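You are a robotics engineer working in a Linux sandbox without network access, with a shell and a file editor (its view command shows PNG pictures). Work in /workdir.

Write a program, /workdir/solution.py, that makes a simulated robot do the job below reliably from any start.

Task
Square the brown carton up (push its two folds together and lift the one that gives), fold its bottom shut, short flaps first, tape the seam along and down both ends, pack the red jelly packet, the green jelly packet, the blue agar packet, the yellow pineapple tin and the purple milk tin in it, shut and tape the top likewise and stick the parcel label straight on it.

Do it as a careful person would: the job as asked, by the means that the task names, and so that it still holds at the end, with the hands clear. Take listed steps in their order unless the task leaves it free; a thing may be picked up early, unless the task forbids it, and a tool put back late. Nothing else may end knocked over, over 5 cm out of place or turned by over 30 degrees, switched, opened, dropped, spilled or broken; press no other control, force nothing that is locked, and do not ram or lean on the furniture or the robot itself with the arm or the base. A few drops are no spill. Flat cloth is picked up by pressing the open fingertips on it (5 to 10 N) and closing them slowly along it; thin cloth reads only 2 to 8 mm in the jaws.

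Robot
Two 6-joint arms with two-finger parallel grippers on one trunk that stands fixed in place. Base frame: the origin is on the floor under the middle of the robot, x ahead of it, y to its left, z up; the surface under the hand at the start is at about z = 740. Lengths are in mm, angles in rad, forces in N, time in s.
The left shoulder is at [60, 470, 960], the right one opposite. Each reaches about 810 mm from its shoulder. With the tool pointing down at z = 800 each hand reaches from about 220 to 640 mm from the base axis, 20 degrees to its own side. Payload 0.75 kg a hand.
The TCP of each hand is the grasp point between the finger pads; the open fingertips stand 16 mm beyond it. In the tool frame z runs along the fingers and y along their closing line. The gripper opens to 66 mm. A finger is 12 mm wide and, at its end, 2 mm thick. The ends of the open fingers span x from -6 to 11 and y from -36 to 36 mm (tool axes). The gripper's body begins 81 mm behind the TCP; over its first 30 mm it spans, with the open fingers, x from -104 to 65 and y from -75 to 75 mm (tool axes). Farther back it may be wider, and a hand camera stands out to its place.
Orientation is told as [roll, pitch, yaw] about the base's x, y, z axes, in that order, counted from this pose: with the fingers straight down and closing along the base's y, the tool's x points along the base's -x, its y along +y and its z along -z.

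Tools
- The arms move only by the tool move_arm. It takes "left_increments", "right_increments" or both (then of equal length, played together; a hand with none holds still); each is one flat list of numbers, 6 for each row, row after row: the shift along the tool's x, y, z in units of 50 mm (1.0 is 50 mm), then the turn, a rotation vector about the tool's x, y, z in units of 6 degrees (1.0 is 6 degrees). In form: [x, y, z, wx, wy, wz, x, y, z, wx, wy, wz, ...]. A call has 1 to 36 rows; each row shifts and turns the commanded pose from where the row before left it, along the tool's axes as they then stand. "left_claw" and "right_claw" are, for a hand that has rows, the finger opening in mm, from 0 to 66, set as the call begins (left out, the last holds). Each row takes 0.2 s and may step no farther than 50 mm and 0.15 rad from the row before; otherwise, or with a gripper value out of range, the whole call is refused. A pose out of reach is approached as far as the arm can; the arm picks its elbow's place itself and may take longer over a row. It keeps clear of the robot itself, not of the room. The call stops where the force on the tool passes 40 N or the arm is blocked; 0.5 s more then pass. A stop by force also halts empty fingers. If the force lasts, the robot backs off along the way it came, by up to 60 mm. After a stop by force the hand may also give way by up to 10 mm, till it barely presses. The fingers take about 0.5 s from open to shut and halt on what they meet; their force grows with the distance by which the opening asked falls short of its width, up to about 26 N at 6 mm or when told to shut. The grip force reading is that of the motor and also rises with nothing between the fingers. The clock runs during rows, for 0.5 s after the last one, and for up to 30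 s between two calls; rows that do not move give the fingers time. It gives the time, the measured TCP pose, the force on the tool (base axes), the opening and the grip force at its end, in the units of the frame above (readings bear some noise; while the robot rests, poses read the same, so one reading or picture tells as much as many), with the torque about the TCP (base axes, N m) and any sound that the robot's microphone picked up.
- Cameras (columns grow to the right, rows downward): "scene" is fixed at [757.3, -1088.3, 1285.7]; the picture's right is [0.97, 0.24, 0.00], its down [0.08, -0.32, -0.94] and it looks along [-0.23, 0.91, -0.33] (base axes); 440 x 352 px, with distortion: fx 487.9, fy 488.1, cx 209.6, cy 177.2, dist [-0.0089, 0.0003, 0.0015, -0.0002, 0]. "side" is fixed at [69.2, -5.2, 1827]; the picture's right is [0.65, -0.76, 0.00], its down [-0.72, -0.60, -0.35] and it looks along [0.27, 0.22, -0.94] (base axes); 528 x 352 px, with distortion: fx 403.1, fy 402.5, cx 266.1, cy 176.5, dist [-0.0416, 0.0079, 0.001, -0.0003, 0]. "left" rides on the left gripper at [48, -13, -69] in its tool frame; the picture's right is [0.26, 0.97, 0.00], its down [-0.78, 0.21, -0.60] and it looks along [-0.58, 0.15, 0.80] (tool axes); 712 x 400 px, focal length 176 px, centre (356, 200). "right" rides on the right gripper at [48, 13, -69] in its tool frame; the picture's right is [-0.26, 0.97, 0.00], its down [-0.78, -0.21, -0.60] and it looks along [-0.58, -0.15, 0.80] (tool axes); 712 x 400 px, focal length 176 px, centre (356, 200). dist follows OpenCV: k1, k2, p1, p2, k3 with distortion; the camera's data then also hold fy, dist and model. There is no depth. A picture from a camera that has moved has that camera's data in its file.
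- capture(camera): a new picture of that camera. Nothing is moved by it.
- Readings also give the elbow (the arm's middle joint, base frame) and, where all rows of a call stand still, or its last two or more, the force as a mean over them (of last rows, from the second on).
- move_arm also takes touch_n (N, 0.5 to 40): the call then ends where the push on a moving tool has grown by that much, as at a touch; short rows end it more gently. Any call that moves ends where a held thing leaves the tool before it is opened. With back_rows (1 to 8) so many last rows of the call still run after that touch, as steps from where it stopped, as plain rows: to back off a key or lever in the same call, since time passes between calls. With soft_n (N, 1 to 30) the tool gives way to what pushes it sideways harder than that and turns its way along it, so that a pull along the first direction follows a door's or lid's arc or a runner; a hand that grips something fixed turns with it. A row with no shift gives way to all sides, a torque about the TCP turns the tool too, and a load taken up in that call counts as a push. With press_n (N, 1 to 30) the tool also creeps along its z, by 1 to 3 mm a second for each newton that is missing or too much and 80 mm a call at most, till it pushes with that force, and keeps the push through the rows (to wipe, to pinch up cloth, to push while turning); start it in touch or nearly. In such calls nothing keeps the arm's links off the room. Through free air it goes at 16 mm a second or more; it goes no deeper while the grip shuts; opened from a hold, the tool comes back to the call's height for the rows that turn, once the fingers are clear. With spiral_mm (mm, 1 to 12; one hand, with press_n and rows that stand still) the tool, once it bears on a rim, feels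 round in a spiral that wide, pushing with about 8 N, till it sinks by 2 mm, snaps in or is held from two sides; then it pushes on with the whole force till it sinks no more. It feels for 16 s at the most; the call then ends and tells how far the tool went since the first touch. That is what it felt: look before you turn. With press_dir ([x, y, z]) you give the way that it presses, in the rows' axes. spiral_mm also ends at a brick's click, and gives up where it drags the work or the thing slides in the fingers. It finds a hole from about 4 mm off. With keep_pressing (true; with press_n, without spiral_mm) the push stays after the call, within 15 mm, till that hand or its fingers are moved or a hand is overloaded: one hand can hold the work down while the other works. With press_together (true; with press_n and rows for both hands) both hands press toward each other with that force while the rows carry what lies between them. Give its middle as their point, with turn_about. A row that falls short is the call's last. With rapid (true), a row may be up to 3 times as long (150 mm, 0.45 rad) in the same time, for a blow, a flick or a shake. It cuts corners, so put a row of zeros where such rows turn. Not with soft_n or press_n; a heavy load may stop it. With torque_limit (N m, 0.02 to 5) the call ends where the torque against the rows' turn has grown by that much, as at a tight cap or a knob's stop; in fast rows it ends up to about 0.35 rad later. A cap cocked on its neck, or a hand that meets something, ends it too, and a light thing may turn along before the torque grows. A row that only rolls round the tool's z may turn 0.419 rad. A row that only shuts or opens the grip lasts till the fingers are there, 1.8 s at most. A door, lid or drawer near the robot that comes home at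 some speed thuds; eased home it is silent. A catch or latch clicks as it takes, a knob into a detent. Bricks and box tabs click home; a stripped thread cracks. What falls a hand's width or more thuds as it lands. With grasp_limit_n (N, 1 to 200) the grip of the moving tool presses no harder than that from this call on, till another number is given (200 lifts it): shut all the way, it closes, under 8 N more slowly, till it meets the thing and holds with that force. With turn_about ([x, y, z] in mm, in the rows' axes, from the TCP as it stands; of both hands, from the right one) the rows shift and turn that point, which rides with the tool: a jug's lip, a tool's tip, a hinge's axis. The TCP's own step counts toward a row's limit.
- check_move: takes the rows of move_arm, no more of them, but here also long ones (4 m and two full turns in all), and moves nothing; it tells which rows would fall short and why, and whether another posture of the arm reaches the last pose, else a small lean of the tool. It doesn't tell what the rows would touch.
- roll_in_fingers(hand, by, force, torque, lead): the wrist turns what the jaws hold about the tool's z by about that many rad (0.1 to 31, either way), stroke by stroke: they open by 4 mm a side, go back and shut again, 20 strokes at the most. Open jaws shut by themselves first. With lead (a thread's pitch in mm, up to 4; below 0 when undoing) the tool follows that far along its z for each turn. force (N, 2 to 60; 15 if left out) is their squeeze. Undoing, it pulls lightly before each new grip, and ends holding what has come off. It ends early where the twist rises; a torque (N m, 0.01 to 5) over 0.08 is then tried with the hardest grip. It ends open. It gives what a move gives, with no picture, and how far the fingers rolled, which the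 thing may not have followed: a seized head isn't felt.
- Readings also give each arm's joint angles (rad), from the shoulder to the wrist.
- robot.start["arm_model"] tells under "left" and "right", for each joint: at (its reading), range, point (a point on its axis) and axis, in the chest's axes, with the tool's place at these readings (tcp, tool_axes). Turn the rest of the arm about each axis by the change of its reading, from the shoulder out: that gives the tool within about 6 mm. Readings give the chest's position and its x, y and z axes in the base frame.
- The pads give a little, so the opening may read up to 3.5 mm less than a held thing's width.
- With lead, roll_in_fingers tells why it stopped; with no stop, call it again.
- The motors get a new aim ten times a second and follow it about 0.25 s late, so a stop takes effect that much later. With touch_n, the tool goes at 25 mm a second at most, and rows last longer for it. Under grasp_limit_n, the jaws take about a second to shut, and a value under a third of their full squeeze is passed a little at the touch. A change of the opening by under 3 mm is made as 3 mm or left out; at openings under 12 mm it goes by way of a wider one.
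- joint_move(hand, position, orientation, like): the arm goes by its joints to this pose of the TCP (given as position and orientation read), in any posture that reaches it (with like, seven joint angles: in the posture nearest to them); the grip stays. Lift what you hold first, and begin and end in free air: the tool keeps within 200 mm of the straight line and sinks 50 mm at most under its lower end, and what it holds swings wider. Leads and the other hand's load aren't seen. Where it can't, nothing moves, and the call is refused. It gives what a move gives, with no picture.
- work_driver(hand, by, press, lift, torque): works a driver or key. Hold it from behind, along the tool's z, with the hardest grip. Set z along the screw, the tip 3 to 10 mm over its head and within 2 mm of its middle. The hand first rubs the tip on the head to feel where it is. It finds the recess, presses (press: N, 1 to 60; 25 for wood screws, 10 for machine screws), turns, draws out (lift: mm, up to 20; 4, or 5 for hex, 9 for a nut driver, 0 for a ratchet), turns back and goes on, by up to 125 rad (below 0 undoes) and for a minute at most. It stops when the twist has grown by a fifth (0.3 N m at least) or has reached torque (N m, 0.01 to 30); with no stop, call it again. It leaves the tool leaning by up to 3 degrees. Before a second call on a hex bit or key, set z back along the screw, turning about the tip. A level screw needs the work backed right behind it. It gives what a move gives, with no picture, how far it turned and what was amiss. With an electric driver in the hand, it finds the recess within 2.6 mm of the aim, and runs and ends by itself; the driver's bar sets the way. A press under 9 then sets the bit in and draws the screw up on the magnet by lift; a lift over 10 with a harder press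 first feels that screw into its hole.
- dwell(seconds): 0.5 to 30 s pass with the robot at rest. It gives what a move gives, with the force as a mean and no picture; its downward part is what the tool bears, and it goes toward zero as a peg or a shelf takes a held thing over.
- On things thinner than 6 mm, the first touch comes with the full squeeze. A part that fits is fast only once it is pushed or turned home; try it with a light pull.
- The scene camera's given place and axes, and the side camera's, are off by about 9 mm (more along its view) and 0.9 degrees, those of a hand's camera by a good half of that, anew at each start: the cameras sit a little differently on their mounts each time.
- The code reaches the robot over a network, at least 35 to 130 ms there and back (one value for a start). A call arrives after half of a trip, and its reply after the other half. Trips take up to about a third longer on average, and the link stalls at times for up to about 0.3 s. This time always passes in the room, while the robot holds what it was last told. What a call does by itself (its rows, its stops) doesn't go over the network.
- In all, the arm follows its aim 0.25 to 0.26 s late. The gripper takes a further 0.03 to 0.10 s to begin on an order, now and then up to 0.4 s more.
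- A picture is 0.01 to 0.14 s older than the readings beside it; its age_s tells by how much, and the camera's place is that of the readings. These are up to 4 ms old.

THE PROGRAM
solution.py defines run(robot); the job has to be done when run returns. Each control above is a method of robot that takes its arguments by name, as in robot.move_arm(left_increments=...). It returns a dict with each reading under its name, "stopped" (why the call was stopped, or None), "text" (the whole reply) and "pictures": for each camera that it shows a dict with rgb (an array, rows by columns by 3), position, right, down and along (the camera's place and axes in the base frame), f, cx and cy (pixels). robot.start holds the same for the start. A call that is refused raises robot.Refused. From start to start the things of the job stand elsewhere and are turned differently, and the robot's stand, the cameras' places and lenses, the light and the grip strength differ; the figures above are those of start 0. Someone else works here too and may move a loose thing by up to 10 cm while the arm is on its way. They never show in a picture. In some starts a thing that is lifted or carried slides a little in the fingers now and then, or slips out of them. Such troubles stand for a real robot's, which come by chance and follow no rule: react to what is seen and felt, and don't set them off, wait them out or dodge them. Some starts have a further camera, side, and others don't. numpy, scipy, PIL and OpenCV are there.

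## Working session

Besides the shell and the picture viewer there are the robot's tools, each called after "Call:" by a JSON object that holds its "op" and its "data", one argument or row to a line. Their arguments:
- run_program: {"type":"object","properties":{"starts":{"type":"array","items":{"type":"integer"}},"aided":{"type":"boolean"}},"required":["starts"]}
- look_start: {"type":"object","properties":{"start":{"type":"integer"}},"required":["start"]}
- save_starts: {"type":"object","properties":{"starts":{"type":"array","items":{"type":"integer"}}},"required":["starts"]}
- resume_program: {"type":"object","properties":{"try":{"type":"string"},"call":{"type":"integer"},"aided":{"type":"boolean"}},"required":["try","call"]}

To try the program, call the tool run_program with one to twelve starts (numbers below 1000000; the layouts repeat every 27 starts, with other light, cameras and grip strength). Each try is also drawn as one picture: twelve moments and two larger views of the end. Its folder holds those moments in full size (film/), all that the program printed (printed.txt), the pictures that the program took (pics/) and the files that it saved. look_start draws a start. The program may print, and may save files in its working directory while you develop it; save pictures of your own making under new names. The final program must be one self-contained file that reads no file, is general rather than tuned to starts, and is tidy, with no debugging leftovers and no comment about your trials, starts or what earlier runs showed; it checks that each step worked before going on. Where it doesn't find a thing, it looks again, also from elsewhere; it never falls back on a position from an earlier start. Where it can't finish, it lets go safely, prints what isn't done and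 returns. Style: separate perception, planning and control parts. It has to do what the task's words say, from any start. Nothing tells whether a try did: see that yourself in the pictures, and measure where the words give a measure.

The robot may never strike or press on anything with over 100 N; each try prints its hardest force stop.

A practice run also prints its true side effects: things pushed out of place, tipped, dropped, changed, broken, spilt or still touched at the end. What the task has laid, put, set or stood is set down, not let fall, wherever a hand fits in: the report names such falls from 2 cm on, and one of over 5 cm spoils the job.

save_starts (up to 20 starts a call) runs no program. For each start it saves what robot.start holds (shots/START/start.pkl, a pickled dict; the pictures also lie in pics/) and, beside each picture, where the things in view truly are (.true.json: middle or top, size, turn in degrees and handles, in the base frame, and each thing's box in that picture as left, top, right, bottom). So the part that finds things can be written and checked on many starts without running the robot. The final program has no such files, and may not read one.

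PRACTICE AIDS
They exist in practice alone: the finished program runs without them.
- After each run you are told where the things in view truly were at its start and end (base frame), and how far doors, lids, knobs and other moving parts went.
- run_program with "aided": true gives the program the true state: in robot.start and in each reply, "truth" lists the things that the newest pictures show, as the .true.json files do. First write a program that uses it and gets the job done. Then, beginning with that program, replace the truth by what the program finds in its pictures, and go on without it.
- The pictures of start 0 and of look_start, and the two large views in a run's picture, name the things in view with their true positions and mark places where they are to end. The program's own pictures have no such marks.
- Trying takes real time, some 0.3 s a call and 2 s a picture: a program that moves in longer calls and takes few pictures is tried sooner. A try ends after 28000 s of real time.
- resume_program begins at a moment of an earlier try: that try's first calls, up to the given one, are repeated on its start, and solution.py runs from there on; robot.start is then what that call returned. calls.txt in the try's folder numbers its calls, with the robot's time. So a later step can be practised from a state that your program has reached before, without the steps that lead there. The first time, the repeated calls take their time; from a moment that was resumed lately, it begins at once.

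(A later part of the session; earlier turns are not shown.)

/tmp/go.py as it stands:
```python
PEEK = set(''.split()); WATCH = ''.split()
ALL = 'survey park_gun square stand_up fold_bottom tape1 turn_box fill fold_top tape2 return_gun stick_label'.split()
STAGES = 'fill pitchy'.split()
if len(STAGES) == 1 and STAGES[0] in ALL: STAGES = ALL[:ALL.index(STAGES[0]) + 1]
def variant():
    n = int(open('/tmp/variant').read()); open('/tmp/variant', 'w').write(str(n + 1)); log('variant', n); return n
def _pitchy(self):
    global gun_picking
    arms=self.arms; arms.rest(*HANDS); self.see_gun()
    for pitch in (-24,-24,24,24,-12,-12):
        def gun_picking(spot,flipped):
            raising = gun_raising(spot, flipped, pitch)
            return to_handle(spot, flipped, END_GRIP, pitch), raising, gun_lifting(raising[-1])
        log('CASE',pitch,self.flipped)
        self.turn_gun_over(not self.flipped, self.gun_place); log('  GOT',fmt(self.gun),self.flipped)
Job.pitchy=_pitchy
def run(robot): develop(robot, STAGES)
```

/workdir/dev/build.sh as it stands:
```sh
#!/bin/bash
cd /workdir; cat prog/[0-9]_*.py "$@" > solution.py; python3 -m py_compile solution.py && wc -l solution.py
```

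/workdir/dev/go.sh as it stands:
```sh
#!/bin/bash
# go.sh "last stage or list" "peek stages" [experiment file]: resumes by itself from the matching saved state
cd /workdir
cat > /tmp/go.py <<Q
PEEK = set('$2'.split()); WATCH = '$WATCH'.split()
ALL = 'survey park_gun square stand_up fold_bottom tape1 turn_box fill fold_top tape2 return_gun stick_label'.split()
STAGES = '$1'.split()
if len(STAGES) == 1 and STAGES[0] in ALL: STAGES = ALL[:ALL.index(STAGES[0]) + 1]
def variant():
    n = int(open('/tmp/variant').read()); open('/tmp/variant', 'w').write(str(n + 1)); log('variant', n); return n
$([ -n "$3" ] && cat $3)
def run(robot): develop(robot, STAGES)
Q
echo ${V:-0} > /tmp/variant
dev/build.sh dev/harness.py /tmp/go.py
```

```bash
cd /workdir && grep -E "CASE|GOT|STOP|LETGO|CHECK|TROUBLE|DONE|RES|g[12][0-9]/" runs/137_*/log.txt | cut -c1-140
```

```text
RESUMED 121_start1012/after_fill.pkl 0.6
CASE -24 True
#260 pitchy r [563 -433 771] e[-1 -2 -1] F[0 0 2] g22/12  
#261 pitchy r [439 -435 978] e[0 -3 -1] F[10 1 -5] g22/11  
#262 pitchy r [438 -435 978] e[0 -3 -1] F[8 0 -4] g22/22  
#263 pitchy r [440 -436 1034] e[2 -3 0] F[9 1 -2] g22/22  
#264 pitchy r [492 -433 1033] e[1 -3 1] F[7 0 -2] g22/21  
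#265 pitchy r [492 -433 986] e[1 -3 4] F[0 -1 0] g22/22  
#266 pitchy r [394 -433 783] e[0 -3 1] F[-7 0 1] g22/11  
  GOT (471,-434,-1) False
CASE -24 False
#273 pitchy r [383 -436 771] e[-2 -3 -1] F[1 0 5] g22/12  
#274 pitchy r [469 -436 979] e[0 -2 0] F[-5 -1 -5] g22/11  
#275 pitchy r [470 -437 980] e[1 -3 0] F[-3 0 -4] g22/22  
#276 pitchy r [470 -436 1035] e[0 -2 1] F[0 0 -8] g22/22  
#277 pitchy r [385 -433 1040] e[1 -3 1] F[-8 -2 -6] g22/21  
#278 pitchy r [385 -433 991] e[1 -3 2] F[1 0 0] g22/22  
#279 pitchy r [575 -434 785] e[0 -4 3] F[0 -1 4] g22/12  
  GOT (467,-435,0) True
CASE 24 True
#286 pitchy r [559 -436 769] e[-2 -2 -4] F[5 1 2] g22/11  
#287 pitchy r [428 -438 977] e[1 -2 -2] F[11 2 -2] g22/11  
#288 pitchy r [427 -438 978] e[0 -2 -1] F[8 2 -4] g22/22  
#289 pitchy r [428 -438 1035] e[1 -3 1] F[8 0 -2] g22/22  
#290 pitchy r [492 -433 1036] e[1 -3 4] F[0 -1 -1] g22/21  
#291 pitchy r [492 -433 986] e[1 -3 4] F[0 0 0] g22/22  
#292 pitchy r [394 -433 783] e[-1 -3 2] F[-5 0 2] g22/11  
  GOT (469,-434,-1) False
CASE 24 False
#299 pitchy r [373 -436 772] e[-3 -3 0] F[-2 0 2] g22/10  
#300 pitchy r [471 -437 979] e[2 -3 0] F[-7 0 -5] g22/12  
#301 pitchy r [471 -437 980] e[2 -3 1] F[-7 -1 -5] g22/22  
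#302 pitchy r [473 -437 1034] e[4 -3 -1] F[2 0 -8] g22/22  
#303 pitchy r [388 -433 1041] e[4 -3 2] F[-9 0 -8] g22/22  
#304 pitchy r [387 -433 991] e[3 -3 2] F[0 0 0] g22/22  
#305 pitchy r [577 -434 784] e[1 -4 2] F[1 0 4] g22/12  
  GOT (469,-436,0) True
CASE -12 True
#312 pitchy r [557 -440 771] e[0 -4 -2] F[-1 0 2] g22/11  
#313 pitchy r [433 -439 978] e[4 -3 -1] F[11 1 -2] g22/11  
#314 pitchy r [432 -439 978] e[3 -3 -1] F[9 1 -5] g22/22  
#315 pitchy r [434 -440 1035] e[4 -5 1] F[8 1 -2] g22/22  
#316 pitchy r [495 -433 1036] e[4 -3 4] F[0 0 0] g22/22  
#317 pitchy r [494 -433 985] e[4 -3 3] F[0 0 0] g22/21  
#318 pitchy r [396 -434 783] e[1 -4 2] F[-7 0 2] g22/11  
  GOT (473,-435,-0) False
CASE -12 False
#325 pitchy r [383 -438 772] e[-2 -4 -1] F[2 1 2] g22/10  
#326 pitchy r [472 -439 980] e[2 -4 1] F[-7 0 -4] g22/12  
#327 pitchy r [473 -439 981] e[3 -5 2] F[-2 1 -2] g22/22  
#328 pitchy r [474 -438 1034] e[4 -4 0] F[ 3 0 -10] g22/21  
#329 pitchy r [388 -433 1041] e[4 -3 2] F[-8 -2 -7] g22/22  
#330 pitchy r [387 -434 991] e[3 -4 2] F[1 0 -1] g22/21  
#331 pitchy r [576 -435 784] e[1 -5 2] F[2 0 4] g22/11  
  GOT (468,-437,1) True
DONE pitchy 335 [457.0, 70.0, 787.0] y-51 t90 sh 87 b:?,90,90,? t:-36,-38,-40,-37
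```

```bash
cd /workdir && python3 dev/dry.py "park_gun square stand_up fold_bottom tape1 turn_box fill fold_top tape2 return_gun stick_label" 2>&1 | tail -30; awk 'length>120' prog/*.py; WATCH="gun" dev/go.sh stick_label ""
```

```text
Traceback (most recent call last):
  File "/workdir/dev/dry.py", line 55, in <module>
    try: getattr(job,name.rstrip('12'))()
         ~~~~~~~~~~~~~~~~~~~~~~~~~~~~~~^^
  File "/workdir/prog/4_job.py", line 525, in tape
    self.repeat('the tape does not hold', act, done, 2 * TRIES)
    ~~~~~~~~~~~^^^^^^^^^^^^^^^^^^^^^^^^^^^^^^^^^^^^^^^^^^^^^^^^
  File "/workdir/prog/4_job.py", line 40, in repeat
    act(number)
    ~~~^^^^^^^^
  File "/workdir/prog/4_job.py", line 510, in act
    self.draw_tape(number)
    ~~~~~~~~~~~~~~^^^^^^^^
  File "/workdir/prog/4_job.py", line 484, in draw_tape
    onto_first_end, up_first_end = on_first_end(arms.grip('right'), number)
                                                ~~~~~~~~~^^^^^^^^^
  File "/workdir/prog/3_control.py", line 109, in grip
    return self.reply[hand + '_finger_force']
           ^^^^^^^^^^
AttributeError: 'DryArms' object has no attribute 'reply'
2642 solution.py
```

```bash
cd /workdir && echo "DryArms.grip=lambda s,h: 26" >> dev/dryjob.py && python3 dev/dry.py "park_gun square stand_up fold_bottom tape1 turn_box fill fold_top tape2 return_gun stick_label" 2>&1 | tail -30
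```

```text
('park_gun', 'r reach') 7 layout 13 line [236]
('square', 'l feeder') 14 layout 25 line [333, 40, 342]
('square', 'r purple') 9 layout 14 line [285, 302, 328, 40, 342]
('square', 'r platform') 4 layout 15 line [259, 40, 270, 324, 40, 342]
('stand_up', 'l reach') 4 layout 0 line [361, 40, 367]
('stand_up', 'l platform') -2 layout 6 line [359, 40, 367]
('stand_up', 'r reach') 4 layout 0 line [361, 40, 367]
('stand_up', 'r platform') -2 layout 7 line [359, 40, 367]
('fill', 'hands') 4 layout 0 line [555, 560, 40, 566, 625]
('fill', 'l reach') 9 layout 10 line [601, 596, 40, 621, 627]
('fill', 'l feeder') 0 layout 9 line [587, 40, 621, 627]
('fill', 'l platform') 10 layout 4 line [587, 40, 621, 627]
('fill', 'r reach') 13 layout 0 line [601, 596, 40, 621, 627]
('fold_top', 'hands') 14 layout 0 line [659, 40, 666]
('stick_label', 'l platform') 0 layout 0 line [689, 40, 702]
calls 318 rows 2607
```

Call:
{"op": "run_program", "data": {
  "starts": [1022,1023,1024,1025,1026,1027,1028,1029,1030,1031],
  "aided": true
}}

```text
start 1022: the program ran to its end; ended at 879 s after 361 calls; force stops 0; side effects: none; picture: runs/138_start1022/film.png
truly, at the start (base frame, mm): brown carton middle [428.0, 70.0, 742.0], turned -86.0 degrees; red jelly packet middle [303.0, 331.0, 755.0], turned -79.0 degrees; brown carton inside top [388.0, 67.0, 818.0], turned -86.0 degrees; green jelly packet middle [401.0, 318.0, 755.0], turned -86.0 degrees; blue agar packet middle [438.0, 423.0, 752.0], turned -76.0 degrees; yellow pineapple tin middle [339.0, 431.0, 758.0], turned -76.0 degrees; purple milk tin middle [405.0, -395.0, 757.0], turned -80.0 degrees; parcel label middle [567.0, 344.0, 815.0], turned -89.0 degrees; brown carton back bottom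 flap middle [354.0, -86.0, 751.0], turned to 0.0 degrees (shut 90.0, open 0.0); brown carton front bottom flap middle [344.0, 64.0, 742.0], turned to 0.0 degrees (shut 90.0, open 0.0); brown carton left bottom flap middle [346.0, 94.0, 748.0], turned to 0.0 degrees (shut 90.0, open 0.0); brown carton back wall middle [438.0, -80.0, 751.0], turned to 178.0 degrees (shut 90.0, open 0.0); brown carton left wall middle [425.0, 100.0, 748.0], turned to 2.0 degrees (shut 90.0, open 0.0); brown carton back top flap middle [522.0, -74.0, 751.0], turned to 0.0 degrees (shut 90.0, open 0.0); brown carton left top flap middle [505.0, 105.0, 748.0], turned to 0.0 degrees (shut 90.0, open 0.0); brown carton front top flap middle [511.0, 75.0, 742.0], turned to 0.0 degrees (shut 90.0, open 0.0)
truly, at the end (base frame, mm): brown carton middle [460.0, 69.0, 787.0], turned -51.0 degrees; red jelly packet middle [466.0, -6.0, 762.0], turned -52.0 degrees; brown carton inside top [400.0, 20.0, 748.0], turned -51.0 degrees; green jelly packet middle [411.0, -54.0, 762.0], turned -53.0 degrees; blue agar packet middle [337.0, 49.0, 759.0], turned -51.0 degrees; yellow pineapple tin middle [389.0, 95.0, 765.0], turned -50.0 degrees; purple milk tin middle [414.0, 36.0, 760.0], turned -68.0 degrees; parcel label middle [379.0, 0.0, 835.0], turned -141.0 degrees; red tape gun middle [458.0, -272.0, 769.0], turned 8.0 degrees; label feeder middle [593.0, 345.0, 777.0], turned -89.0 degrees; brown carton left top flap middle [360.0, 72.0, 829.0], turned to 90.0 degrees (shut 90.0, open 0.0); brown carton left wall middle [335.0, 101.0, 787.0], turned to 87.4 degrees (shut 90.0, open 0.0); brown carton front top flap middle [430.0, 45.0, 833.0], turned to 90.3 degrees (shut 90.0, open 0.0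); brown carton right top flap middle [444.0, -37.0, 829.0], turned to 90.0 degrees (shut 90.0, open 0.0); brown carton right wall middle [470.0, -65.0, 787.0], turned to 87.4 degrees (shut 90.0, open 0.0); brown carton back top flap middle [375.0, -9.0, 833.0], turned to 90.3 degrees (shut 90.0, open 0.0)
truly, parts that move: brown carton back bottom flap turns from 90 (shut) to 0 (open) degrees: 0 at the start, 0 to 90.5 on the way, 90 at the end; brown carton front bottom flap turns from 90 (shut) to 0 (open) degrees: 0 at the start, 0 to 90.6 on the way, 90.1 at the end; brown carton left bottom flap turns from 90 (shut) to 0 (open) degrees: 0 at the start, -0.5 to 172 on the way, 89.7 at the end; brown carton back wall turns from 90 (shut) to 0 (open) degrees: 178 at the start, 45 to 178 on the way, 92.6 at the end; brown carton left wall turns from 90 (shut) to 0 (open) degrees: 2 at the start, 2 to 135 on the way, 87.4 at the end; brown carton back top flap turns from 90 (shut) to 0 (open) degrees: 0 at the start, -79.6 to 90.3 on the way, 90.3 at the end; brown carton left top flap turns from 90 (shut) to 0 (open) degrees: 0 at the start, -73 to 116.4 on the way, 90 at the end; brown carton front top flap turns from 90 (shut) to 0 (open) degrees: 0 at the start, -72.1 to 90.5 on the way, 90.3 at the end
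survey 36; park_gun 52; square 78; stand_up 94; fold_bottom 110; tape1 153; turn_box 175; fill 254; fold_top 276; tape2 319; return_gun 336; stick_label 361;

start 1023: the program ran to its end; ended at 921 s after 375 calls; force stops 0; side effects: none; picture: runs/138_start1023/film.png
truly, at the start (base frame, mm): brown carton middle [448.0, 79.0, 742.0], turned -119.0 degrees; red jelly packet middle [298.0, 365.0, 755.0], turned -86.0 degrees; brown carton inside top [413.0, 98.0, 818.0], turned -119.0 degrees; green jelly packet middle [409.0, 339.0, 755.0], turned -87.0 degrees; blue agar packet middle [414.0, 461.0, 752.0], turned -93.0 degrees; yellow pineapple tin middle [344.0, 492.0, 758.0], turned -87.0 degrees; purple milk tin middle [356.0, -336.0, 757.0], turned -88.0 degrees; parcel label middle [555.0, 366.0, 815.0], turned -66.0 degrees; brown carton back bottom flap middle [302.0, -12.0, 751.0], turned to 0.0 degrees (shut 90.0, open 0.0); brown carton right bottom flap middle [291.0, -40.0, 744.0], turned to -0.0 degrees (shut 90.0, open 0.0); brown carton back wall middle [376.0, -52.0, 751.0], turned to 178.0 degrees (shut 90.0, open 0.0); brown carton right wall middle [361.0, -79.0, 744.0], turned to 2.0 degrees (shut 90.0, open 0.0); brown carton front bottom flap middle [374.0, 119.0, 742.0], turned to 0.0 degrees (shut 90.0, open 0.0); brown carton left bottom flap middle [392.0, 144.0, 748.0], turned to 0.0 degrees (shut 90.0, open 0.0); brown carton back top flap middle [449.0, -92.0, 751.0], turned to 0.0 degrees (shut 90.0, open 0.0); brown carton right top flap middle [432.0, -117.0, 744.0], turned to -0.0 degrees (shut 90.0, open 0.0)
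truly, at the end (base frame, mm): red jelly packet middle [469.0, -9.0, 762.0], turned -53.0 degrees; brown carton inside top [399.0, 18.0, 748.0], turned -52.0 degrees; green jelly packet middle [411.0, -54.0, 762.0], turned -53.0 degrees; blue agar packet middle [338.0, 48.0, 759.0], turned -51.0 degrees; yellow pineapple tin middle [388.0, 94.0, 765.0], turned -58.0 degrees; purple milk tin middle [411.0, 33.0, 762.0], turned -81.0 degrees; parcel label middle [378.0, -1.0, 835.0], turned -142.0 degrees; label feeder middle [579.0, 377.0, 777.0], turned -66.0 degrees; red tape gun middle [445.0, -216.0, 769.0], turned 10.0 degrees; brown carton left top flap middle [360.0, 71.0, 829.0], turned to 90.0 degrees (shut 90.0, open 0.0); brown carton left wall middle [335.0, 100.0, 787.0], turned to 87.4 degrees (shut 90.0, open 0.0); brown carton front top flap middle [429.0, 42.0, 833.0], turned to 90.3 degrees (shut 90.0, open 0.0); brown carton right top flap middle [442.0, -39.0, 829.0], turned to 90.0 degrees (shut 90.0, open 0.0); brown carton right wall middle [467.0, -68.0, 787.0], turned to 87.4 degrees (shut 90.0, open 0.0); brown carton back top flap middle [373.0, -11.0, 833.0], turned to 90.3 degrees (shut 90.0, open 0.0); brown carton left bottom flap middle [360.0, 71.0, 745.0], turned to 89.7 degrees (shut 90.0, open 0.0)
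truly, parts that move: brown carton back bottom flap turns from 90 (shut) to 0 (open) degrees: 0 at the start, -0.1 to 90.5 on the way, 90 at the end; brown carton right bottom flap turns from 90 (shut) to 0 (open) degrees: -0 at the start, -0.8 to 172 on the way, 89.7 at the end; brown carton back wall turns from 90 (shut) to 0 (open) degrees: 178 at the start, 45 to 178 on the way, 92.6 at the end; brown carton right wall turns from 90 (shut) to 0 (open) degrees: 2 at the start, 2 to 135 on the way, 87.4 at the end; brown carton front bottom flap turns from 90 (shut) to 0 (open) degrees: 0 at the start, 0 to 90.5 on the way, 90 at the end; brown carton left bottom flap turns from 90 (shut) to 0 (open) degrees: 0 at the start, -1.1 to 172 on the way, 89.7 at the end; brown carton back top flap turns from 90 (shut) to 0 (open) degrees: 0 at the start, -79.3 to 90.3 on the way, 90.3 at the end; brown carton right top flap turns from 90 (shut) to 0 (open) degrees: -0 at the start, -76.1 to 111.9 on the way, 90 at the end
survey 36; park_gun 52; square 78; stand_up 94; fold_bottom 110; tape1 153; turn_box 175; fill 268; fold_top 290; tape2 333; return_gun 350; stick_label 375;

start 1024: the program ran to its end; ended at 881 s after 360 calls; force stops 0; side effects: none; picture: runs/138_start1024/film.png
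truly, at the start (base frame, mm): brown carton middle [473.0, -40.0, 742.0], turned -86.0 degrees; red jelly packet middle [308.0, 233.0, 755.0], turned -90.0 degrees; brown carton inside top [434.0, -43.0, 818.0], turned -86.0 degrees; green jelly packet middle [408.0, 226.0, 755.0], turned -99.0 degrees; blue agar packet middle [388.0, 338.0, 752.0], turned -81.0 degrees; yellow pineapple tin middle [314.0, 324.0, 758.0], turned -75.0 degrees; purple milk tin middle [371.0, -487.0, 757.0], turned -74.0 degrees; parcel label middle [558.0, 215.0, 815.0], turned -97.0 degrees; brown carton back bottom flap middle [401.0, -196.0, 751.0], turned to 0.0 degrees (shut 90.0, open 0.0); brown carton right bottom flap middle [407.0, -226.0, 744.0], turned to -0.0 degrees (shut 90.0, open 0.0); brown carton back wall middle [484.0, -190.0, 751.0], turned to 178.0 degrees (shut 90.0, open 0.0); brown carton front bottom flap middle [390.0, -46.0, 742.0], turned to 0.0 degrees (shut 90.0, open 0.0); brown carton left bottom flap middle [392.0, -16.0, 748.0], turned to 0.0 degrees (shut 90.0, open 0.0); brown carton left wall middle [471.0, -10.0, 748.0], turned to 2.0 degrees (shut 90.0, open 0.0); brown carton back top flap middle [568.0, -184.0, 751.0], turned to 0.0 degrees (shut 90.0, open 0.0); label feeder middle [584.0, 212.0, 777.0], turned -97.0 degrees
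truly, at the end (base frame, mm): brown carton middle [454.0, 63.0, 787.0], turned -53.0 degrees; red jelly packet middle [459.0, -11.0, 762.0], turned -54.0 degrees; brown carton inside top [393.0, 16.0, 748.0], turned -53.0 degrees; green jelly packet middle [400.0, -58.0, 762.0], turned -54.0 degrees; blue agar packet middle [332.0, 45.0, 759.0], turned -52.0 degrees; yellow pineapple tin middle [384.0, 91.0, 765.0], turned -51.0 degrees; purple milk tin middle [409.0, 35.0, 760.0], turned -58.0 degrees; parcel label middle [374.0, -3.0, 835.0], turned -143.0 degrees; red tape gun middle [448.0, -367.0, 769.0], turned 10.0 degrees; label feeder middle [584.0, 212.0, 777.0], turned -97.0 degrees; brown carton left top flap middle [354.0, 69.0, 829.0], turned to 90.0 degrees (shut 90.0, open 0.0); brown carton left wall middle [330.0, 99.0, 787.0], turned to 87.4 degrees (shut 90.0, open 0.0); brown carton front top flap middle [423.0, 40.0, 833.0], turned to 90.3 degrees (shut 90.0, open 0.0); brown carton right top flap middle [435.0, -42.0, 829.0], turned to 90.0 degrees (shut 90.0, open 0.0); brown carton right wall middle [459.0, -71.0, 787.0], turned to 87.4 degrees (shut 90.0, open 0.0); brown carton back top flap middle [366.0, -12.0, 833.0], turned to 90.3 degrees (shut 90.0, open 0.0)
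truly, parts that move: brown carton back bottom flap turns from 90 (shut) to 0 (open) degrees: 0 at the start, 0 to 90.5 on the way, 90 at the end; brown carton right bottom flap turns from 90 (shut) to 0 (open) degrees: -0 at the start, -0.8 to 172 on the way, 89.7 at the end; brown carton back wall turns from 90 (shut) to 0 (open) degrees: 178 at the start, 45 to 178 on the way, 92.6 at the end; brown carton front bottom flap turns from 90 (shut) to 0 (open) degrees: 0 at the start, 0 to 90.5 on the way, 90.1 at the end; brown carton left bottom flap turns from 90 (shut) to 0 (open) degrees: 0 at the start, -1.2 to 172 on the way, 89.7 at the end; brown carton left wall turns from 90 (shut) to 0 (open) degrees: 2 at the start, 2 to 135 on the way, 87.4 at the end; brown carton back top flap turns from 90 (shut) to 0 (open) degrees: 0 at the start, -81.4 to 90.3 on the way, 90.3 at the end; brown carton front top flap turns from 90 (shut) to 0 (open) degrees: 0 at the start, -73.3 to 90.5 on the way, 90.3 at the end
survey 36; park_gun 52; square 77; stand_up 93; fold_bottom 109; tape1 152; turn_box 174; fill 253; fold_top 275; tape2 318; return_gun 335; stick_label 360;

start 1025: the program ran to its end; ended at 589 s after 289 calls; force stops 0; side effects: none; picture: runs/138_start1025/film.png
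truly, at the start (base frame, mm): brown carton middle [476.0, 39.0, 742.0], turned -102.0 degrees; red jelly packet middle [330.0, 269.0, 755.0], turned -101.0 degrees; brown carton inside top [437.0, 47.0, 818.0], turned -102.0 degrees; green jelly packet middle [411.0, 234.0, 755.0], turned -80.0 degrees; blue agar packet middle [408.0, 384.0, 752.0], turned -123.0 degrees; yellow pineapple tin middle [322.0, 401.0, 758.0], turned -90.0 degrees; purple milk tin middle [372.0, -446.0, 757.0], turned -90.0 degrees; parcel label middle [550.0, 277.0, 815.0], turned -119.0 degrees; brown carton back bottom flap middle [362.0, -90.0, 751.0], turned to 0.0 degrees (shut 90.0, open 0.0); brown carton front bottom flap middle [394.0, 57.0, 742.0], turned to 0.0 degrees (shut 90.0, open 0.0); brown carton back wall middle [444.0, -108.0, 751.0], turned to 178.0 degrees (shut 90.0, open 0.0); brown carton left bottom flap middle [404.0, 85.0, 748.0], turned to 0.0 degrees (shut 90.0, open 0.0); label feeder middle [572.0, 265.0, 777.0], turned -119.0 degrees; brown carton left wall middle [483.0, 68.0, 748.0], turned to 2.0 degrees (shut 90.0, open 0.0); brown carton back top flap middle [526.0, -126.0, 751.0], turned to 0.0 degrees (shut 90.0, open 0.0); brown carton front top flap middle [558.0, 21.0, 742.0], turned to 0.0 degrees (shut 90.0, open 0.0)
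truly, at the end (base frame, mm): brown carton middle [462.0, 66.0, 787.0], turned -50.0 degrees; red jelly packet middle [329.0, 259.0, 765.0], turned -100.0 degrees; brown carton inside top [403.0, 17.0, 748.0], turned -50.0 degrees; green jelly packet middle [411.0, 234.0, 755.0], turned -80.0 degrees; blue agar packet middle [408.0, 384.0, 752.0], turned -123.0 degrees; yellow pineapple tin middle [322.0, 401.0, 758.0], turned -90.0 degrees; purple milk tin middle [372.0, -446.0, 757.0], turned -90.0 degrees; parcel label middle [550.0, 277.0, 815.0], turned -119.0 degrees; red tape gun middle [472.0, -560.0, 767.0], turned -180.0 degrees; brown carton left top flap middle [321.0, 114.0, 860.0], turned to -36.4 degrees (shut 90.0, open 0.0); label feeder middle [572.0, 265.0, 777.0], turned -119.0 degrees; brown carton back top flap middle [330.0, -52.0, 863.0], turned to -37.6 degrees (shut 90.0, open 0.0); brown carton front top flap middle [479.0, 81.0, 864.0], turned to -36.4 degrees (shut 90.0, open 0.0); brown carton right top flap middle [490.0, -85.0, 859.0], turned to -38.5 degrees (shut 90.0, open 0.0); brown carton left wall middle [337.0, 97.0, 787.0], turned to 87.4 degrees (shut 90.0, open 0.0)
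truly, parts that move: brown carton back bottom flap turns from 90 (shut) to 0 (open) degrees: 0 at the start, -1.5 to 90.5 on the way, 90.2 at the end; brown carton front bottom flap turns from 90 (shut) to 0 (open) degrees: 0 at the start, -1.4 to 90.5 on the way, 90.3 at the end; brown carton back wall turns from 90 (shut) to 0 (open) degrees: 178 at the start, 45 to 178 on the way, 92.6 at the end; brown carton left bottom flap turns from 90 (shut) to 0 (open) degrees: 0 at the start, -1.6 to 172 on the way, 92.7 at the end; brown carton left wall turns from 90 (shut) to 0 (open) degrees: 2 at the start, 2 to 135 on the way, 87.4 at the end; brown carton back top flap turns from 90 (shut) to 0 (open) degrees: 0 at the start, -74.4 to 1.2 on the way, -37.6 at the end; brown carton front top flap turns from 90 (shut) to 0 (open) degrees: 0 at the start, -72.1 to 1.1 on the way, -36.4 at the end; brown carton right top flap turns from 90 (shut) to 0 (open) degrees: -0 at the start, -75.9 to 0.1 on the way, -38.5 at the end
survey 36; park_gun 54; square 79; stand_up 95; fold_bottom 111; tape1 154; turn_box 176; TROUBLE fill Trouble('the red jelly packet is not to be found')

start 1026: the program ran to its end; ended at 883 s after 364 calls; force stops 0; side effects: none; picture: runs/138_start1026/film.png
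truly, at the start (base frame, mm): red jelly packet middle [320.0, 434.0, 755.0], turned -92.0 degrees; brown carton inside top [425.0, 193.0, 818.0], turned -98.0 degrees; green jelly packet middle [415.0, 393.0, 755.0], turned -104.0 degrees; blue agar packet middle [442.0, 517.0, 752.0], turned -71.0 degrees; yellow pineapple tin middle [337.0, 554.0, 758.0], turned -89.0 degrees; purple milk tin middle [399.0, -297.0, 757.0], turned -102.0 degrees; parcel label middle [558.0, 443.0, 815.0], turned -109.0 degrees; brown carton back bottom flap middle [360.0, 51.0, 751.0], turned to 0.0 degrees (shut 90.0, open 0.0); brown carton right bottom flap middle [360.0, 21.0, 744.0], turned to -0.0 degrees (shut 90.0, open 0.0); brown carton back wall middle [443.0, 39.0, 751.0], turned to 178.0 degrees (shut 90.0, open 0.0); brown carton right wall middle [439.0, 9.0, 744.0], turned to 2.0 degrees (shut 90.0, open 0.0); brown carton left bottom flap middle [389.0, 229.0, 748.0], turned to 0.0 degrees (shut 90.0, open 0.0); brown carton front bottom flap middle [381.0, 200.0, 742.0], turned to 0.0 degrees (shut 90.0, open 0.0); brown carton right top flap middle [518.0, -2.0, 744.0], turned to -0.0 degrees (shut 90.0, open 0.0); brown carton back top flap middle [526.0, 28.0, 751.0], turned to 0.0 degrees (shut 90.0, open 0.0); red tape gun middle [460.0, -165.0, 769.0], turned 10.0 degrees
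truly, at the end (base frame, mm): red jelly packet middle [467.0, 8.0, 762.0], turned -49.0 degrees; brown carton inside top [399.0, 31.0, 748.0], turned -49.0 degrees; green jelly packet middle [411.0, -44.0, 762.0], turned -52.0 degrees; blue agar packet middle [336.0, 56.0, 759.0], turned -50.0 degrees; yellow pineapple tin middle [383.0, 101.0, 765.0], turned -60.0 degrees; purple milk tin middle [412.0, 46.0, 760.0], turned -108.0 degrees; parcel label middle [380.0, 8.0, 835.0], turned -139.0 degrees; label feeder middle [583.0, 435.0, 777.0], turned -109.0 degrees; red tape gun middle [447.0, -184.0, 769.0], turned 10.0 degrees; brown carton left top flap middle [358.0, 81.0, 829.0], turned to 90.0 degrees (shut 90.0, open 0.0); brown carton left wall middle [332.0, 109.0, 787.0], turned to 87.4 degrees (shut 90.0, open 0.0); brown carton front top flap middle [429.0, 56.0, 833.0], turned to 90.3 degrees (shut 90.0, open 0.0); brown carton right top flap middle [445.0, -25.0, 829.0], turned to 90.0 degrees (shut 90.0, open 0.0); brown carton right wall middle [471.0, -53.0, 787.0], turned to 87.4 degrees (shut 90.0, open 0.0); brown carton left bottom flap middle [358.0, 81.0, 745.0], turned to 89.7 degrees (shut 90.0, open 0.0); brown carton back top flap middle [374.0, 1.0, 833.0], turned to 90.3 degrees (shut 90.0, open 0.0)
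truly, parts that move: brown carton back bottom flap turns from 90 (shut) to 0 (open) degrees: 0 at the start, 0 to 90.4 on the way, 90 at the end; brown carton right bottom flap turns from 90 (shut) to 0 (open) degrees: -0 at the start, -0.9 to 172 on the way, 89.7 at the end; brown carton back wall turns from 90 (shut) to 0 (open) degrees: 178 at the start, 45 to 178 on the way, 92.6 at the end; brown carton right wall turns from 90 (shut) to 0 (open) degrees: 2 at the start, 2 to 135 on the way, 87.4 at the end; brown carton left bottom flap turns from 90 (shut) to 0 (open) degrees: 0 at the start, -1.2 to 172 on the way, 89.7 at the end; brown carton front bottom flap turns from 90 (shut) to 0 (open) degrees: 0 at the start, 0 to 90.4 on the way, 90 at the end; brown carton right top flap turns from 90 (shut) to 0 (open) degrees: -0 at the start, -77.5 to 116.6 on the way, 90 at the end; brown carton back top flap turns from 90 (shut) to 0 (open) degrees: 0 at the start, -81.1 to 90.3 on the way, 90.3 at the end
survey 36; park_gun 52; square 79; stand_up 95; fold_bottom 111; tape1 154; turn_box 176; fill 257; fold_top 279; tape2 322; return_gun 339; stick_label 364;

start 1027: the program ran to its end; ended at 890 s after 363 calls; force stops 0; side effects: none; picture: runs/138_start1027/film.png
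truly, at the start (base frame, mm): brown carton middle [428.0, 71.0, 742.0], turned -84.0 degrees; red jelly packet middle [325.0, 339.0, 755.0], turned -96.0 degrees; brown carton inside top [388.0, 67.0, 818.0], turned -84.0 degrees; green jelly packet middle [415.0, 306.0, 755.0], turned -100.0 degrees; blue agar packet middle [400.0, 415.0, 752.0], turned -94.0 degrees; yellow pineapple tin middle [330.0, 453.0, 758.0], turned -93.0 degrees; purple milk tin middle [372.0, -392.0, 757.0], turned -99.0 degrees; parcel label middle [529.0, 342.0, 815.0], turned -97.0 degrees; brown carton front bottom flap middle [344.0, 63.0, 742.0], turned to 0.0 degrees (shut 90.0, open 0.0); brown carton left bottom flap middle [345.0, 93.0, 748.0], turned to 0.0 degrees (shut 90.0, open 0.0); brown carton back bottom flap middle [359.0, -87.0, 751.0], turned to 0.0 degrees (shut 90.0, open 0.0); brown carton right bottom flap middle [366.0, -116.0, 744.0], turned to -0.0 degrees (shut 90.0, open 0.0); brown carton left wall middle [425.0, 101.0, 748.0], turned to 2.0 degrees (shut 90.0, open 0.0); brown carton back wall middle [442.0, -78.0, 751.0], turned to 178.0 degrees (shut 90.0, open 0.0); brown carton right wall middle [445.0, -108.0, 744.0], turned to 2.0 degrees (shut 90.0, open 0.0); label feeder middle [555.0, 339.0, 777.0], turned -97.0 degrees
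truly, at the end (base frame, mm): brown carton middle [457.0, 73.0, 787.0], turned -51.0 degrees; red jelly packet middle [465.0, -2.0, 762.0], turned -53.0 degrees; brown carton inside top [397.0, 24.0, 748.0], turned -51.0 degrees; green jelly packet middle [411.0, -49.0, 762.0], turned 132.0 degrees; blue agar packet middle [335.0, 52.0, 759.0], turned -50.0 degrees; yellow pineapple tin middle [384.0, 97.0, 765.0], turned -66.0 degrees; purple milk tin middle [409.0, 39.0, 760.0], turned -88.0 degrees; parcel label middle [376.0, 4.0, 835.0], turned -141.0 degrees; red tape gun middle [450.0, -266.0, 769.0], turned 10.0 degrees; label feeder middle [555.0, 339.0, 777.0], turned -97.0 degrees; brown carton left top flap middle [357.0, 76.0, 829.0], turned to 90.0 degrees (shut 90.0, open 0.0); brown carton left wall middle [331.0, 104.0, 787.0], turned to 87.5 degrees (shut 90.0, open 0.0); brown carton front top flap middle [427.0, 49.0, 833.0], turned to 90.3 degrees (shut 90.0, open 0.0); brown carton right top flap middle [442.0, -32.0, 829.0], turned to 90.0 degrees (shut 90.0, open 0.0); brown carton right wall middle [467.0, -61.0, 787.0], turned to 87.5 degrees (shut 90.0, open 0.0); brown carton back top flap middle [371.0, -5.0, 833.0], turned to 90.3 degrees (shut 90.0, open 0.0)
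truly, parts that move: brown carton front bottom flap turns from 90 (shut) to 0 (open) degrees: 0 at the start, -0.9 to 90.5 on the way, 90 at the end; brown carton left bottom flap turns from 90 (shut) to 0 (open) degrees: 0 at the start, -1.2 to 172 on the way, 89.7 at the end; brown carton back bottom flap turns from 90 (shut) to 0 (open) degrees: 0 at the start, -1.4 to 90.6 on the way, 90 at the end; brown carton right bottom flap turns from 90 (shut) to 0 (open) degrees: -0 at the start, -1.1 to 172 on the way, 89.7 at the end; brown carton left wall turns from 90 (shut) to 0 (open) degrees: 2 at the start, 2 to 135 on the way, 87.5 at the end; brown carton back wall turns from 90 (shut) to 0 (open) degrees: 178 at the start, 45 to 178 on the way, 92.5 at the end; brown carton right wall turns from 90 (shut) to 0 (open) degrees: 2 at the start, 2 to 135 on the way, 87.5 at the end; brown carton left top flap turns from 90 (shut) to 0 (open) degrees: 0 at the start, -70.9 to 115 on the way, 90 at the end
survey 36; park_gun 54; square 80; stand_up 96; fold_bottom 112; tape1 155; turn_box 177; fill 256; fold_top 278; tape2 321; return_gun 338; stick_label 363;

start 1028: the program ran to its end; ended at 867 s after 361 calls; force stops 0; side effects: none; picture: runs/138_start1028/film.png
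truly, at the start (base frame, mm): brown carton middle [465.0, 117.0, 742.0], turned -72.0 degrees; red jelly packet middle [325.0, 335.0, 755.0], turned -70.0 degrees; brown carton inside top [427.0, 105.0, 818.0], turned -72.0 degrees; green jelly packet middle [404.0, 353.0, 755.0], turned -93.0 degrees; blue agar packet middle [434.0, 491.0, 752.0], turned -98.0 degrees; yellow pineapple tin middle [319.0, 475.0, 758.0], turned -102.0 degrees; purple milk tin middle [363.0, -342.0, 757.0], turned -66.0 degrees; parcel label middle [514.0, 409.0, 815.0], turned -91.0 degrees; brown carton back bottom flap middle [431.0, -52.0, 751.0], turned to 0.0 degrees (shut 90.0, open 0.0); brown carton front bottom flap middle [385.0, 91.0, 742.0], turned to 0.0 degrees (shut 90.0, open 0.0); brown carton left bottom flap middle [380.0, 121.0, 748.0], turned to 0.0 degrees (shut 90.0, open 0.0); brown carton back wall middle [510.0, -26.0, 751.0], turned to 178.0 degrees (shut 90.0, open 0.0); brown carton left wall middle [456.0, 145.0, 748.0], turned to 2.0 degrees (shut 90.0, open 0.0); label feeder middle [540.0, 409.0, 777.0], turned -91.0 degrees; red tape gun middle [460.0, -215.0, 769.0], turned 10.0 degrees; brown carton back top flap middle [590.0, -1.0, 751.0], turned to 0.0 degrees (shut 90.0, open 0.0)
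truly, at the end (base frame, mm): red jelly packet middle [470.0, 3.0, 762.0], turned -51.0 degrees; brown carton inside top [402.0, 27.0, 748.0], turned -50.0 degrees; blue agar packet middle [340.0, 51.0, 759.0], turned -51.0 degrees; yellow pineapple tin middle [387.0, 100.0, 765.0], turned -73.0 degrees; purple milk tin middle [416.0, 42.0, 760.0], turned -45.0 degrees; parcel label middle [382.0, 6.0, 835.0], turned -139.0 degrees; label feeder middle [540.0, 409.0, 777.0], turned -91.0 degrees; red tape gun middle [449.0, -220.0, 769.0], turned 10.0 degrees; brown carton left top flap middle [361.0, 77.0, 829.0], turned to 90.0 degrees (shut 90.0, open 0.0); brown carton left wall middle [335.0, 105.0, 787.0], turned to 87.4 degrees (shut 90.0, open 0.0); brown carton front top flap middle [432.0, 52.0, 833.0], turned to 90.3 degrees (shut 90.0, open 0.0); brown carton right top flap middle [448.0, -29.0, 829.0], turned to 90.0 degrees (shut 90.0, open 0.0); brown carton right wall middle [474.0, -57.0, 787.0], turned to 87.4 degrees (shut 90.0, open 0.0); brown carton left bottom flap middle [361.0, 77.0, 745.0], turned to 89.7 degrees (shut 90.0, open 0.0); brown carton back top flap middle [377.0, -3.0, 833.0], turned to 90.3 degrees (shut 90.0, open 0.0)
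truly, parts that move: brown carton back bottom flap turns from 90 (shut) to 0 (open) degrees: 0 at the start, 0 to 90.5 on the way, 90 at the end; brown carton front bottom flap turns from 90 (shut) to 0 (open) degrees: 0 at the start, 0 to 90.5 on the way, 90 at the end; brown carton left bottom flap turns from 90 (shut) to 0 (open) degrees: 0 at the start, -1.4 to 172 on the way, 89.7 at the end; brown carton back wall turns from 90 (shut) to 0 (open) degrees: 178 at the start, 45 to 178 on the way, 92.6 at the end; brown carton left wall turns from 90 (shut) to 0 (open) degrees: 2 at the start, 2 to 135 on the way, 87.4 at the end; brown carton back top flap turns from 90 (shut) to 0 (open) degrees: 0 at the start, -81.5 to 90.3 on the way, 90.3 at the end; brown carton left top flap turns from 90 (shut) to 0 (open) degrees: 0 at the start, -74 to 113.7 on the way, 90 at the end; brown carton front top flap turns from 90 (shut) to 0 (open) degrees: 0 at the start, -70.1 to 90.5 on the way, 90.3 at the end
survey 36; park_gun 52; square 78; stand_up 94; fold_bottom 110; tape1 153; turn_box 175; fill 254; fold_top 276; tape2 319; return_gun 336; stick_label 361;

start 1029: the program ran to its end; ended at 884 s after 364 calls; force stops 0; side effects: none; picture: runs/138_start1029/film.png
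truly, at the start (base frame, mm): brown carton middle [478.0, 160.0, 742.0], turned -92.0 degrees; red jelly packet middle [360.0, 412.0, 755.0], turned -109.0 degrees; brown carton inside top [438.0, 161.0, 818.0], turned -92.0 degrees; green jelly packet middle [450.0, 412.0, 755.0], turned -94.0 degrees; blue agar packet middle [479.0, 533.0, 752.0], turned -90.0 degrees; yellow pineapple tin middle [376.0, 522.0, 758.0], turned -59.0 degrees; purple milk tin middle [443.0, -298.0, 757.0], turned -117.0 degrees; parcel label middle [641.0, 482.0, 815.0], turned -107.0 degrees; brown carton back bottom flap middle [388.0, 14.0, 751.0], turned to 0.0 degrees (shut 90.0, open 0.0); brown carton right bottom flap middle [391.0, -17.0, 744.0], turned to -0.0 degrees (shut 90.0, open 0.0); brown carton front bottom flap middle [394.0, 163.0, 742.0], turned to 0.0 degrees (shut 90.0, open 0.0); brown carton back wall middle [472.0, 10.0, 751.0], turned to 178.0 degrees (shut 90.0, open 0.0); brown carton right wall middle [470.0, -20.0, 744.0], turned to 2.0 degrees (shut 90.0, open 0.0); brown carton left bottom flap middle [399.0, 193.0, 748.0], turned to 0.0 degrees (shut 90.0, open 0.0); brown carton left wall middle [479.0, 190.0, 748.0], turned to 2.0 degrees (shut 90.0, open 0.0); brown carton back top flap middle [555.0, 6.0, 751.0], turned to 0.0 degrees (shut 90.0, open 0.0)
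truly, at the end (base frame, mm): red jelly packet middle [465.0, -3.0, 762.0], turned -52.0 degrees; brown carton inside top [392.0, 25.0, 748.0], turned -52.0 degrees; green jelly packet middle [401.0, -48.0, 762.0], turned -53.0 degrees; blue agar packet middle [329.0, 53.0, 759.0], turned -52.0 degrees; yellow pineapple tin middle [382.0, 100.0, 765.0], turned -29.0 degrees; purple milk tin middle [411.0, 44.0, 760.0], turned -100.0 degrees; parcel label middle [370.0, 3.0, 835.0], turned -142.0 degrees; red tape gun middle [498.0, -180.0, 769.0], turned 10.0 degrees; brown carton left top flap middle [353.0, 77.0, 829.0], turned to 90.0 degrees (shut 90.0, open 0.0); brown carton left wall middle [329.0, 106.0, 787.0], turned to 87.4 degrees (shut 90.0, open 0.0); label feeder middle [666.0, 474.0, 777.0], turned -107.0 degrees; brown carton front top flap middle [423.0, 48.0, 833.0], turned to 90.3 degrees (shut 90.0, open 0.0); brown carton right top flap middle [435.0, -33.0, 829.0], turned to 90.0 degrees (shut 90.0, open 0.0); brown carton right wall middle [460.0, -63.0, 787.0], turned to 87.4 degrees (shut 90.0, open 0.0); brown carton left bottom flap middle [353.0, 77.0, 745.0], turned to 89.7 degrees (shut 90.0, open 0.0); brown carton back top flap middle [366.0, -4.0, 833.0], turned to 90.3 degrees (shut 90.0, open 0.0)
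truly, parts that move: brown carton back bottom flap turns from 90 (shut) to 0 (open) degrees: 0 at the start, 0 to 90.5 on the way, 90 at the end; brown carton right bottom flap turns from 90 (shut) to 0 (open) degrees: -0 at the start, -0.9 to 172 on the way, 89.7 at the end; brown carton front bottom flap turns from 90 (shut) to 0 (open) degrees: 0 at the start, 0 to 90.5 on the way, 90 at the end; brown carton back wall turns from 90 (shut) to 0 (open) degrees: 178 at the start, 45 to 178 on the way, 92.6 at the end; brown carton right wall turns from 90 (shut) to 0 (open) degrees: 2 at the start, 2 to 135 on the way, 87.4 at the end; brown carton left bottom flap turns from 90 (shut) to 0 (open) degrees: 0 at the start, -0.8 to 172 on the way, 89.7 at the end; brown carton left wall turns from 90 (shut) to 0 (open) degrees: 2 at the start, 2 to 135 on the way, 87.4 at the end; brown carton back top flap turns from 90 (shut) to 0 (open) degrees: 0 at the start, -77.9 to 90.3 on the way, 90.3 at the end
survey 36; park_gun 52; square 79; stand_up 95; fold_bottom 111; tape1 154; turn_box 176; fill 257; fold_top 279; tape2 322; return_gun 339; stick_label 364;

start 1030: the program ran to its end; ended at 1192 s after 485 calls; force stops 0; side effects: none; picture: runs/138_start1030/film.png
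truly, at the start (base frame, mm): brown carton middle [482.0, -19.0, 742.0], turned -80.0 degrees; red jelly packet middle [306.0, 181.0, 755.0], turned -79.0 degrees; brown carton inside top [443.0, -26.0, 818.0], turned -80.0 degrees; green jelly packet middle [397.0, 225.0, 755.0], turned -103.0 degrees; blue agar packet middle [428.0, 332.0, 752.0], turned -68.0 degrees; yellow pineapple tin middle [312.0, 337.0, 758.0], turned -91.0 degrees; purple milk tin middle [370.0, -501.0, 757.0], turned -76.0 degrees; parcel label middle [577.0, 294.0, 815.0], turned -110.0 degrees; brown carton back bottom flap middle [424.0, -181.0, 751.0], turned to 0.0 degrees (shut 90.0, open 0.0); brown carton front bottom flap middle [399.0, -33.0, 742.0], turned to 0.0 degrees (shut 90.0, open 0.0); brown carton left bottom flap middle [398.0, -3.0, 748.0], turned to 0.0 degrees (shut 90.0, open 0.0); label feeder middle [602.0, 286.0, 777.0], turned -110.0 degrees; brown carton back wall middle [507.0, -167.0, 751.0], turned to 178.0 degrees (shut 90.0, open 0.0); brown carton left wall middle [477.0, 11.0, 748.0], turned to 2.0 degrees (shut 90.0, open 0.0); brown carton back top flap middle [590.0, -153.0, 751.0], turned to 0.0 degrees (shut 90.0, open 0.0); brown carton left top flap middle [556.0, 24.0, 748.0], turned to 0.0 degrees (shut 90.0, open 0.0)
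truly, at the end (base frame, mm): brown carton middle [454.0, 74.0, 787.0], turned -51.0 degrees; red jelly packet middle [461.0, 5.0, 762.0], turned -50.0 degrees; brown carton inside top [395.0, 26.0, 748.0], turned -51.0 degrees; green jelly packet middle [406.0, -43.0, 762.0], turned -52.0 degrees; blue agar packet middle [332.0, 54.0, 759.0], turned -50.0 degrees; yellow pineapple tin middle [379.0, 101.0, 765.0], turned -19.0 degrees; purple milk tin middle [408.0, 43.0, 762.0], turned -90.0 degrees; parcel label middle [373.0, 6.0, 835.0], turned -141.0 degrees; red tape gun middle [441.0, -369.0, 769.0], turned 9.0 degrees; label feeder middle [602.0, 286.0, 777.0], turned -110.0 degrees; brown carton left top flap middle [355.0, 78.0, 829.0], turned to 90.0 degrees (shut 90.0, open 0.0); brown carton left wall middle [329.0, 106.0, 787.0], turned to 87.4 degrees (shut 90.0, open 0.0); brown carton front top flap middle [425.0, 50.0, 833.0], turned to 90.3 degrees (shut 90.0, open 0.0); brown carton right top flap middle [439.0, -31.0, 829.0], turned to 90.0 degrees (shut 90.0, open 0.0); brown carton right wall middle [464.0, -60.0, 787.0], turned to 87.4 degrees (shut 90.0, open 0.0); brown carton back top flap middle [369.0, -4.0, 833.0], turned to 90.3 degrees (shut 90.0, open 0.0)
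truly, parts that move: brown carton back bottom flap turns from 90 (shut) to 0 (open) degrees: 0 at the start, -1.4 to 90.6 on the way, 90 at the end; brown carton front bottom flap turns from 90 (shut) to 0 (open) degrees: 0 at the start, -1 to 90.5 on the way, 90.1 at the end; brown carton left bottom flap turns from 90 (shut) to 0 (open) degrees: 0 at the start, -0.3 to 172 on the way, 89.7 at the end; brown carton back wall turns from 90 (shut) to 0 (open) degrees: 178 at the start, 45 to 178 on the way, 92.6 at the end; brown carton left wall turns from 90 (shut) to 0 (open) degrees: 2 at the start, 2 to 135 on the way, 87.4 at the end; brown carton back top flap turns from 90 (shut) to 0 (open) degrees: 0 at the start, -78 to 90.3 on the way, 90.3 at the end; brown carton left top flap turns from 90 (shut) to 0 (open) degrees: 0 at the start, -73.7 to 117.5 on the way, 90 at the end; brown carton right bottom flap turns from 90 (shut) to 0 (open) degrees: -0 at the start, -0.2 to 172 on the way, 89.8 at the end
survey 36; park_gun 52; square 77; stand_up 93; fold_bottom 109; tape1 244; turn_box 266; fill 376; fold_top 398; tape2 441; return_gun 460; stick_label 485;

start 1031: the program ran to its end; ended at 952 s after 396 calls; force stops 0; side effects: none; picture: runs/138_start1031/film.png
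truly, at the start (base frame, mm): brown carton middle [486.0, 2.0, 742.0], turned -91.0 degrees; red jelly packet middle [342.0, 278.0, 755.0], turned -88.0 degrees; brown carton inside top [447.0, 3.0, 818.0], turned -91.0 degrees; green jelly packet middle [411.0, 265.0, 755.0], turned -89.0 degrees; blue agar packet middle [434.0, 377.0, 752.0], turned -83.0 degrees; yellow pineapple tin middle [330.0, 401.0, 758.0], turned -116.0 degrees; purple milk tin middle [350.0, -435.0, 757.0], turned -80.0 degrees; parcel label middle [560.0, 298.0, 815.0], turned -104.0 degrees; brown carton back bottom flap middle [400.0, -147.0, 751.0], turned to 0.0 degrees (shut 90.0, open 0.0); label feeder middle [585.0, 292.0, 777.0], turned -104.0 degrees; brown carton front bottom flap middle [402.0, 3.0, 742.0], turned to 0.0 degrees (shut 90.0, open 0.0); brown carton left bottom flap middle [407.0, 33.0, 748.0], turned to 0.0 degrees (shut 90.0, open 0.0); brown carton right bottom flap middle [404.0, -177.0, 744.0], turned to -0.0 degrees (shut 90.0, open 0.0); brown carton left wall middle [487.0, 32.0, 748.0], turned to 2.0 degrees (shut 90.0, open 0.0); brown carton back wall middle [484.0, -148.0, 751.0], turned to 178.0 degrees (shut 90.0, open 0.0); brown carton left top flap middle [567.0, 31.0, 748.0], turned to 0.0 degrees (shut 90.0, open 0.0)
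truly, at the end (base frame, mm): brown carton middle [457.0, 59.0, 787.0], turned -53.0 degrees; red jelly packet middle [466.0, -15.0, 762.0], turned -56.0 degrees; brown carton inside top [396.0, 13.0, 748.0], turned -53.0 degrees; green jelly packet middle [407.0, -59.0, 762.0], turned -55.0 degrees; blue agar packet middle [334.0, 45.0, 759.0], turned -53.0 degrees; yellow pineapple tin middle [388.0, 85.0, 765.0], turned -90.0 degrees; purple milk tin middle [412.0, 28.0, 760.0], turned -77.0 degrees; parcel label middle [376.0, -6.0, 835.0], turned -143.0 degrees; red tape gun middle [449.0, -330.0, 769.0], turned 2.0 degrees; label feeder middle [585.0, 292.0, 777.0], turned -104.0 degrees; brown carton left top flap middle [358.0, 66.0, 829.0], turned to 90.0 degrees (shut 90.0, open 0.0); brown carton right top flap middle [438.0, -46.0, 829.0], turned to 90.0 degrees (shut 90.0, open 0.0); brown carton left wall middle [334.0, 96.0, 787.0], turned to 87.4 degrees (shut 90.0, open 0.0); brown carton right wall middle [462.0, -75.0, 787.0], turned to 87.4 degrees (shut 90.0, open 0.0); brown carton front top flap middle [427.0, 36.0, 833.0], turned to 90.3 degrees (shut 90.0, open 0.0); brown carton back top flap middle [369.0, -15.0, 833.0], turned to 90.3 degrees (shut 90.0, open 0.0)
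truly, parts that move: brown carton back bottom flap turns from 90 (shut) to 0 (open) degrees: 0 at the start, -1.5 to 90.5 on the way, 90 at the end; brown carton front bottom flap turns from 90 (shut) to 0 (open) degrees: 0 at the start, -1.4 to 90.4 on the way, 90.1 at the end; brown carton left bottom flap turns from 90 (shut) to 0 (open) degrees: 0 at the start, -1.5 to 171.5 on the way, 89.7 at the end; brown carton right bottom flap turns from 90 (shut) to 0 (open) degrees: -0 at the start, -3.3 to 172 on the way, 89.7 at the end; brown carton left wall turns from 90 (shut) to 0 (open) degrees: 2 at the start, 2 to 135 on the way, 87.4 at the end; brown carton back wall turns from 90 (shut) to 0 (open) degrees: 178 at the start, 45 to 178 on the way, 92.6 at the end; brown carton left top flap turns from 90 (shut) to 0 (open) degrees: 0 at the start, -74.1 to 116.5 on the way, 90 at the end; brown carton back top flap turns from 90 (shut) to 0 (open) degrees: 0 at the start, -79 to 90.3 on the way, 90.3 at the end
survey 36; park_gun 52; square 93; stand_up 109; fold_bottom 125; tape1 168; turn_box 190; fill 284; fold_top 311; tape2 354; return_gun 371; stick_label 396;
```

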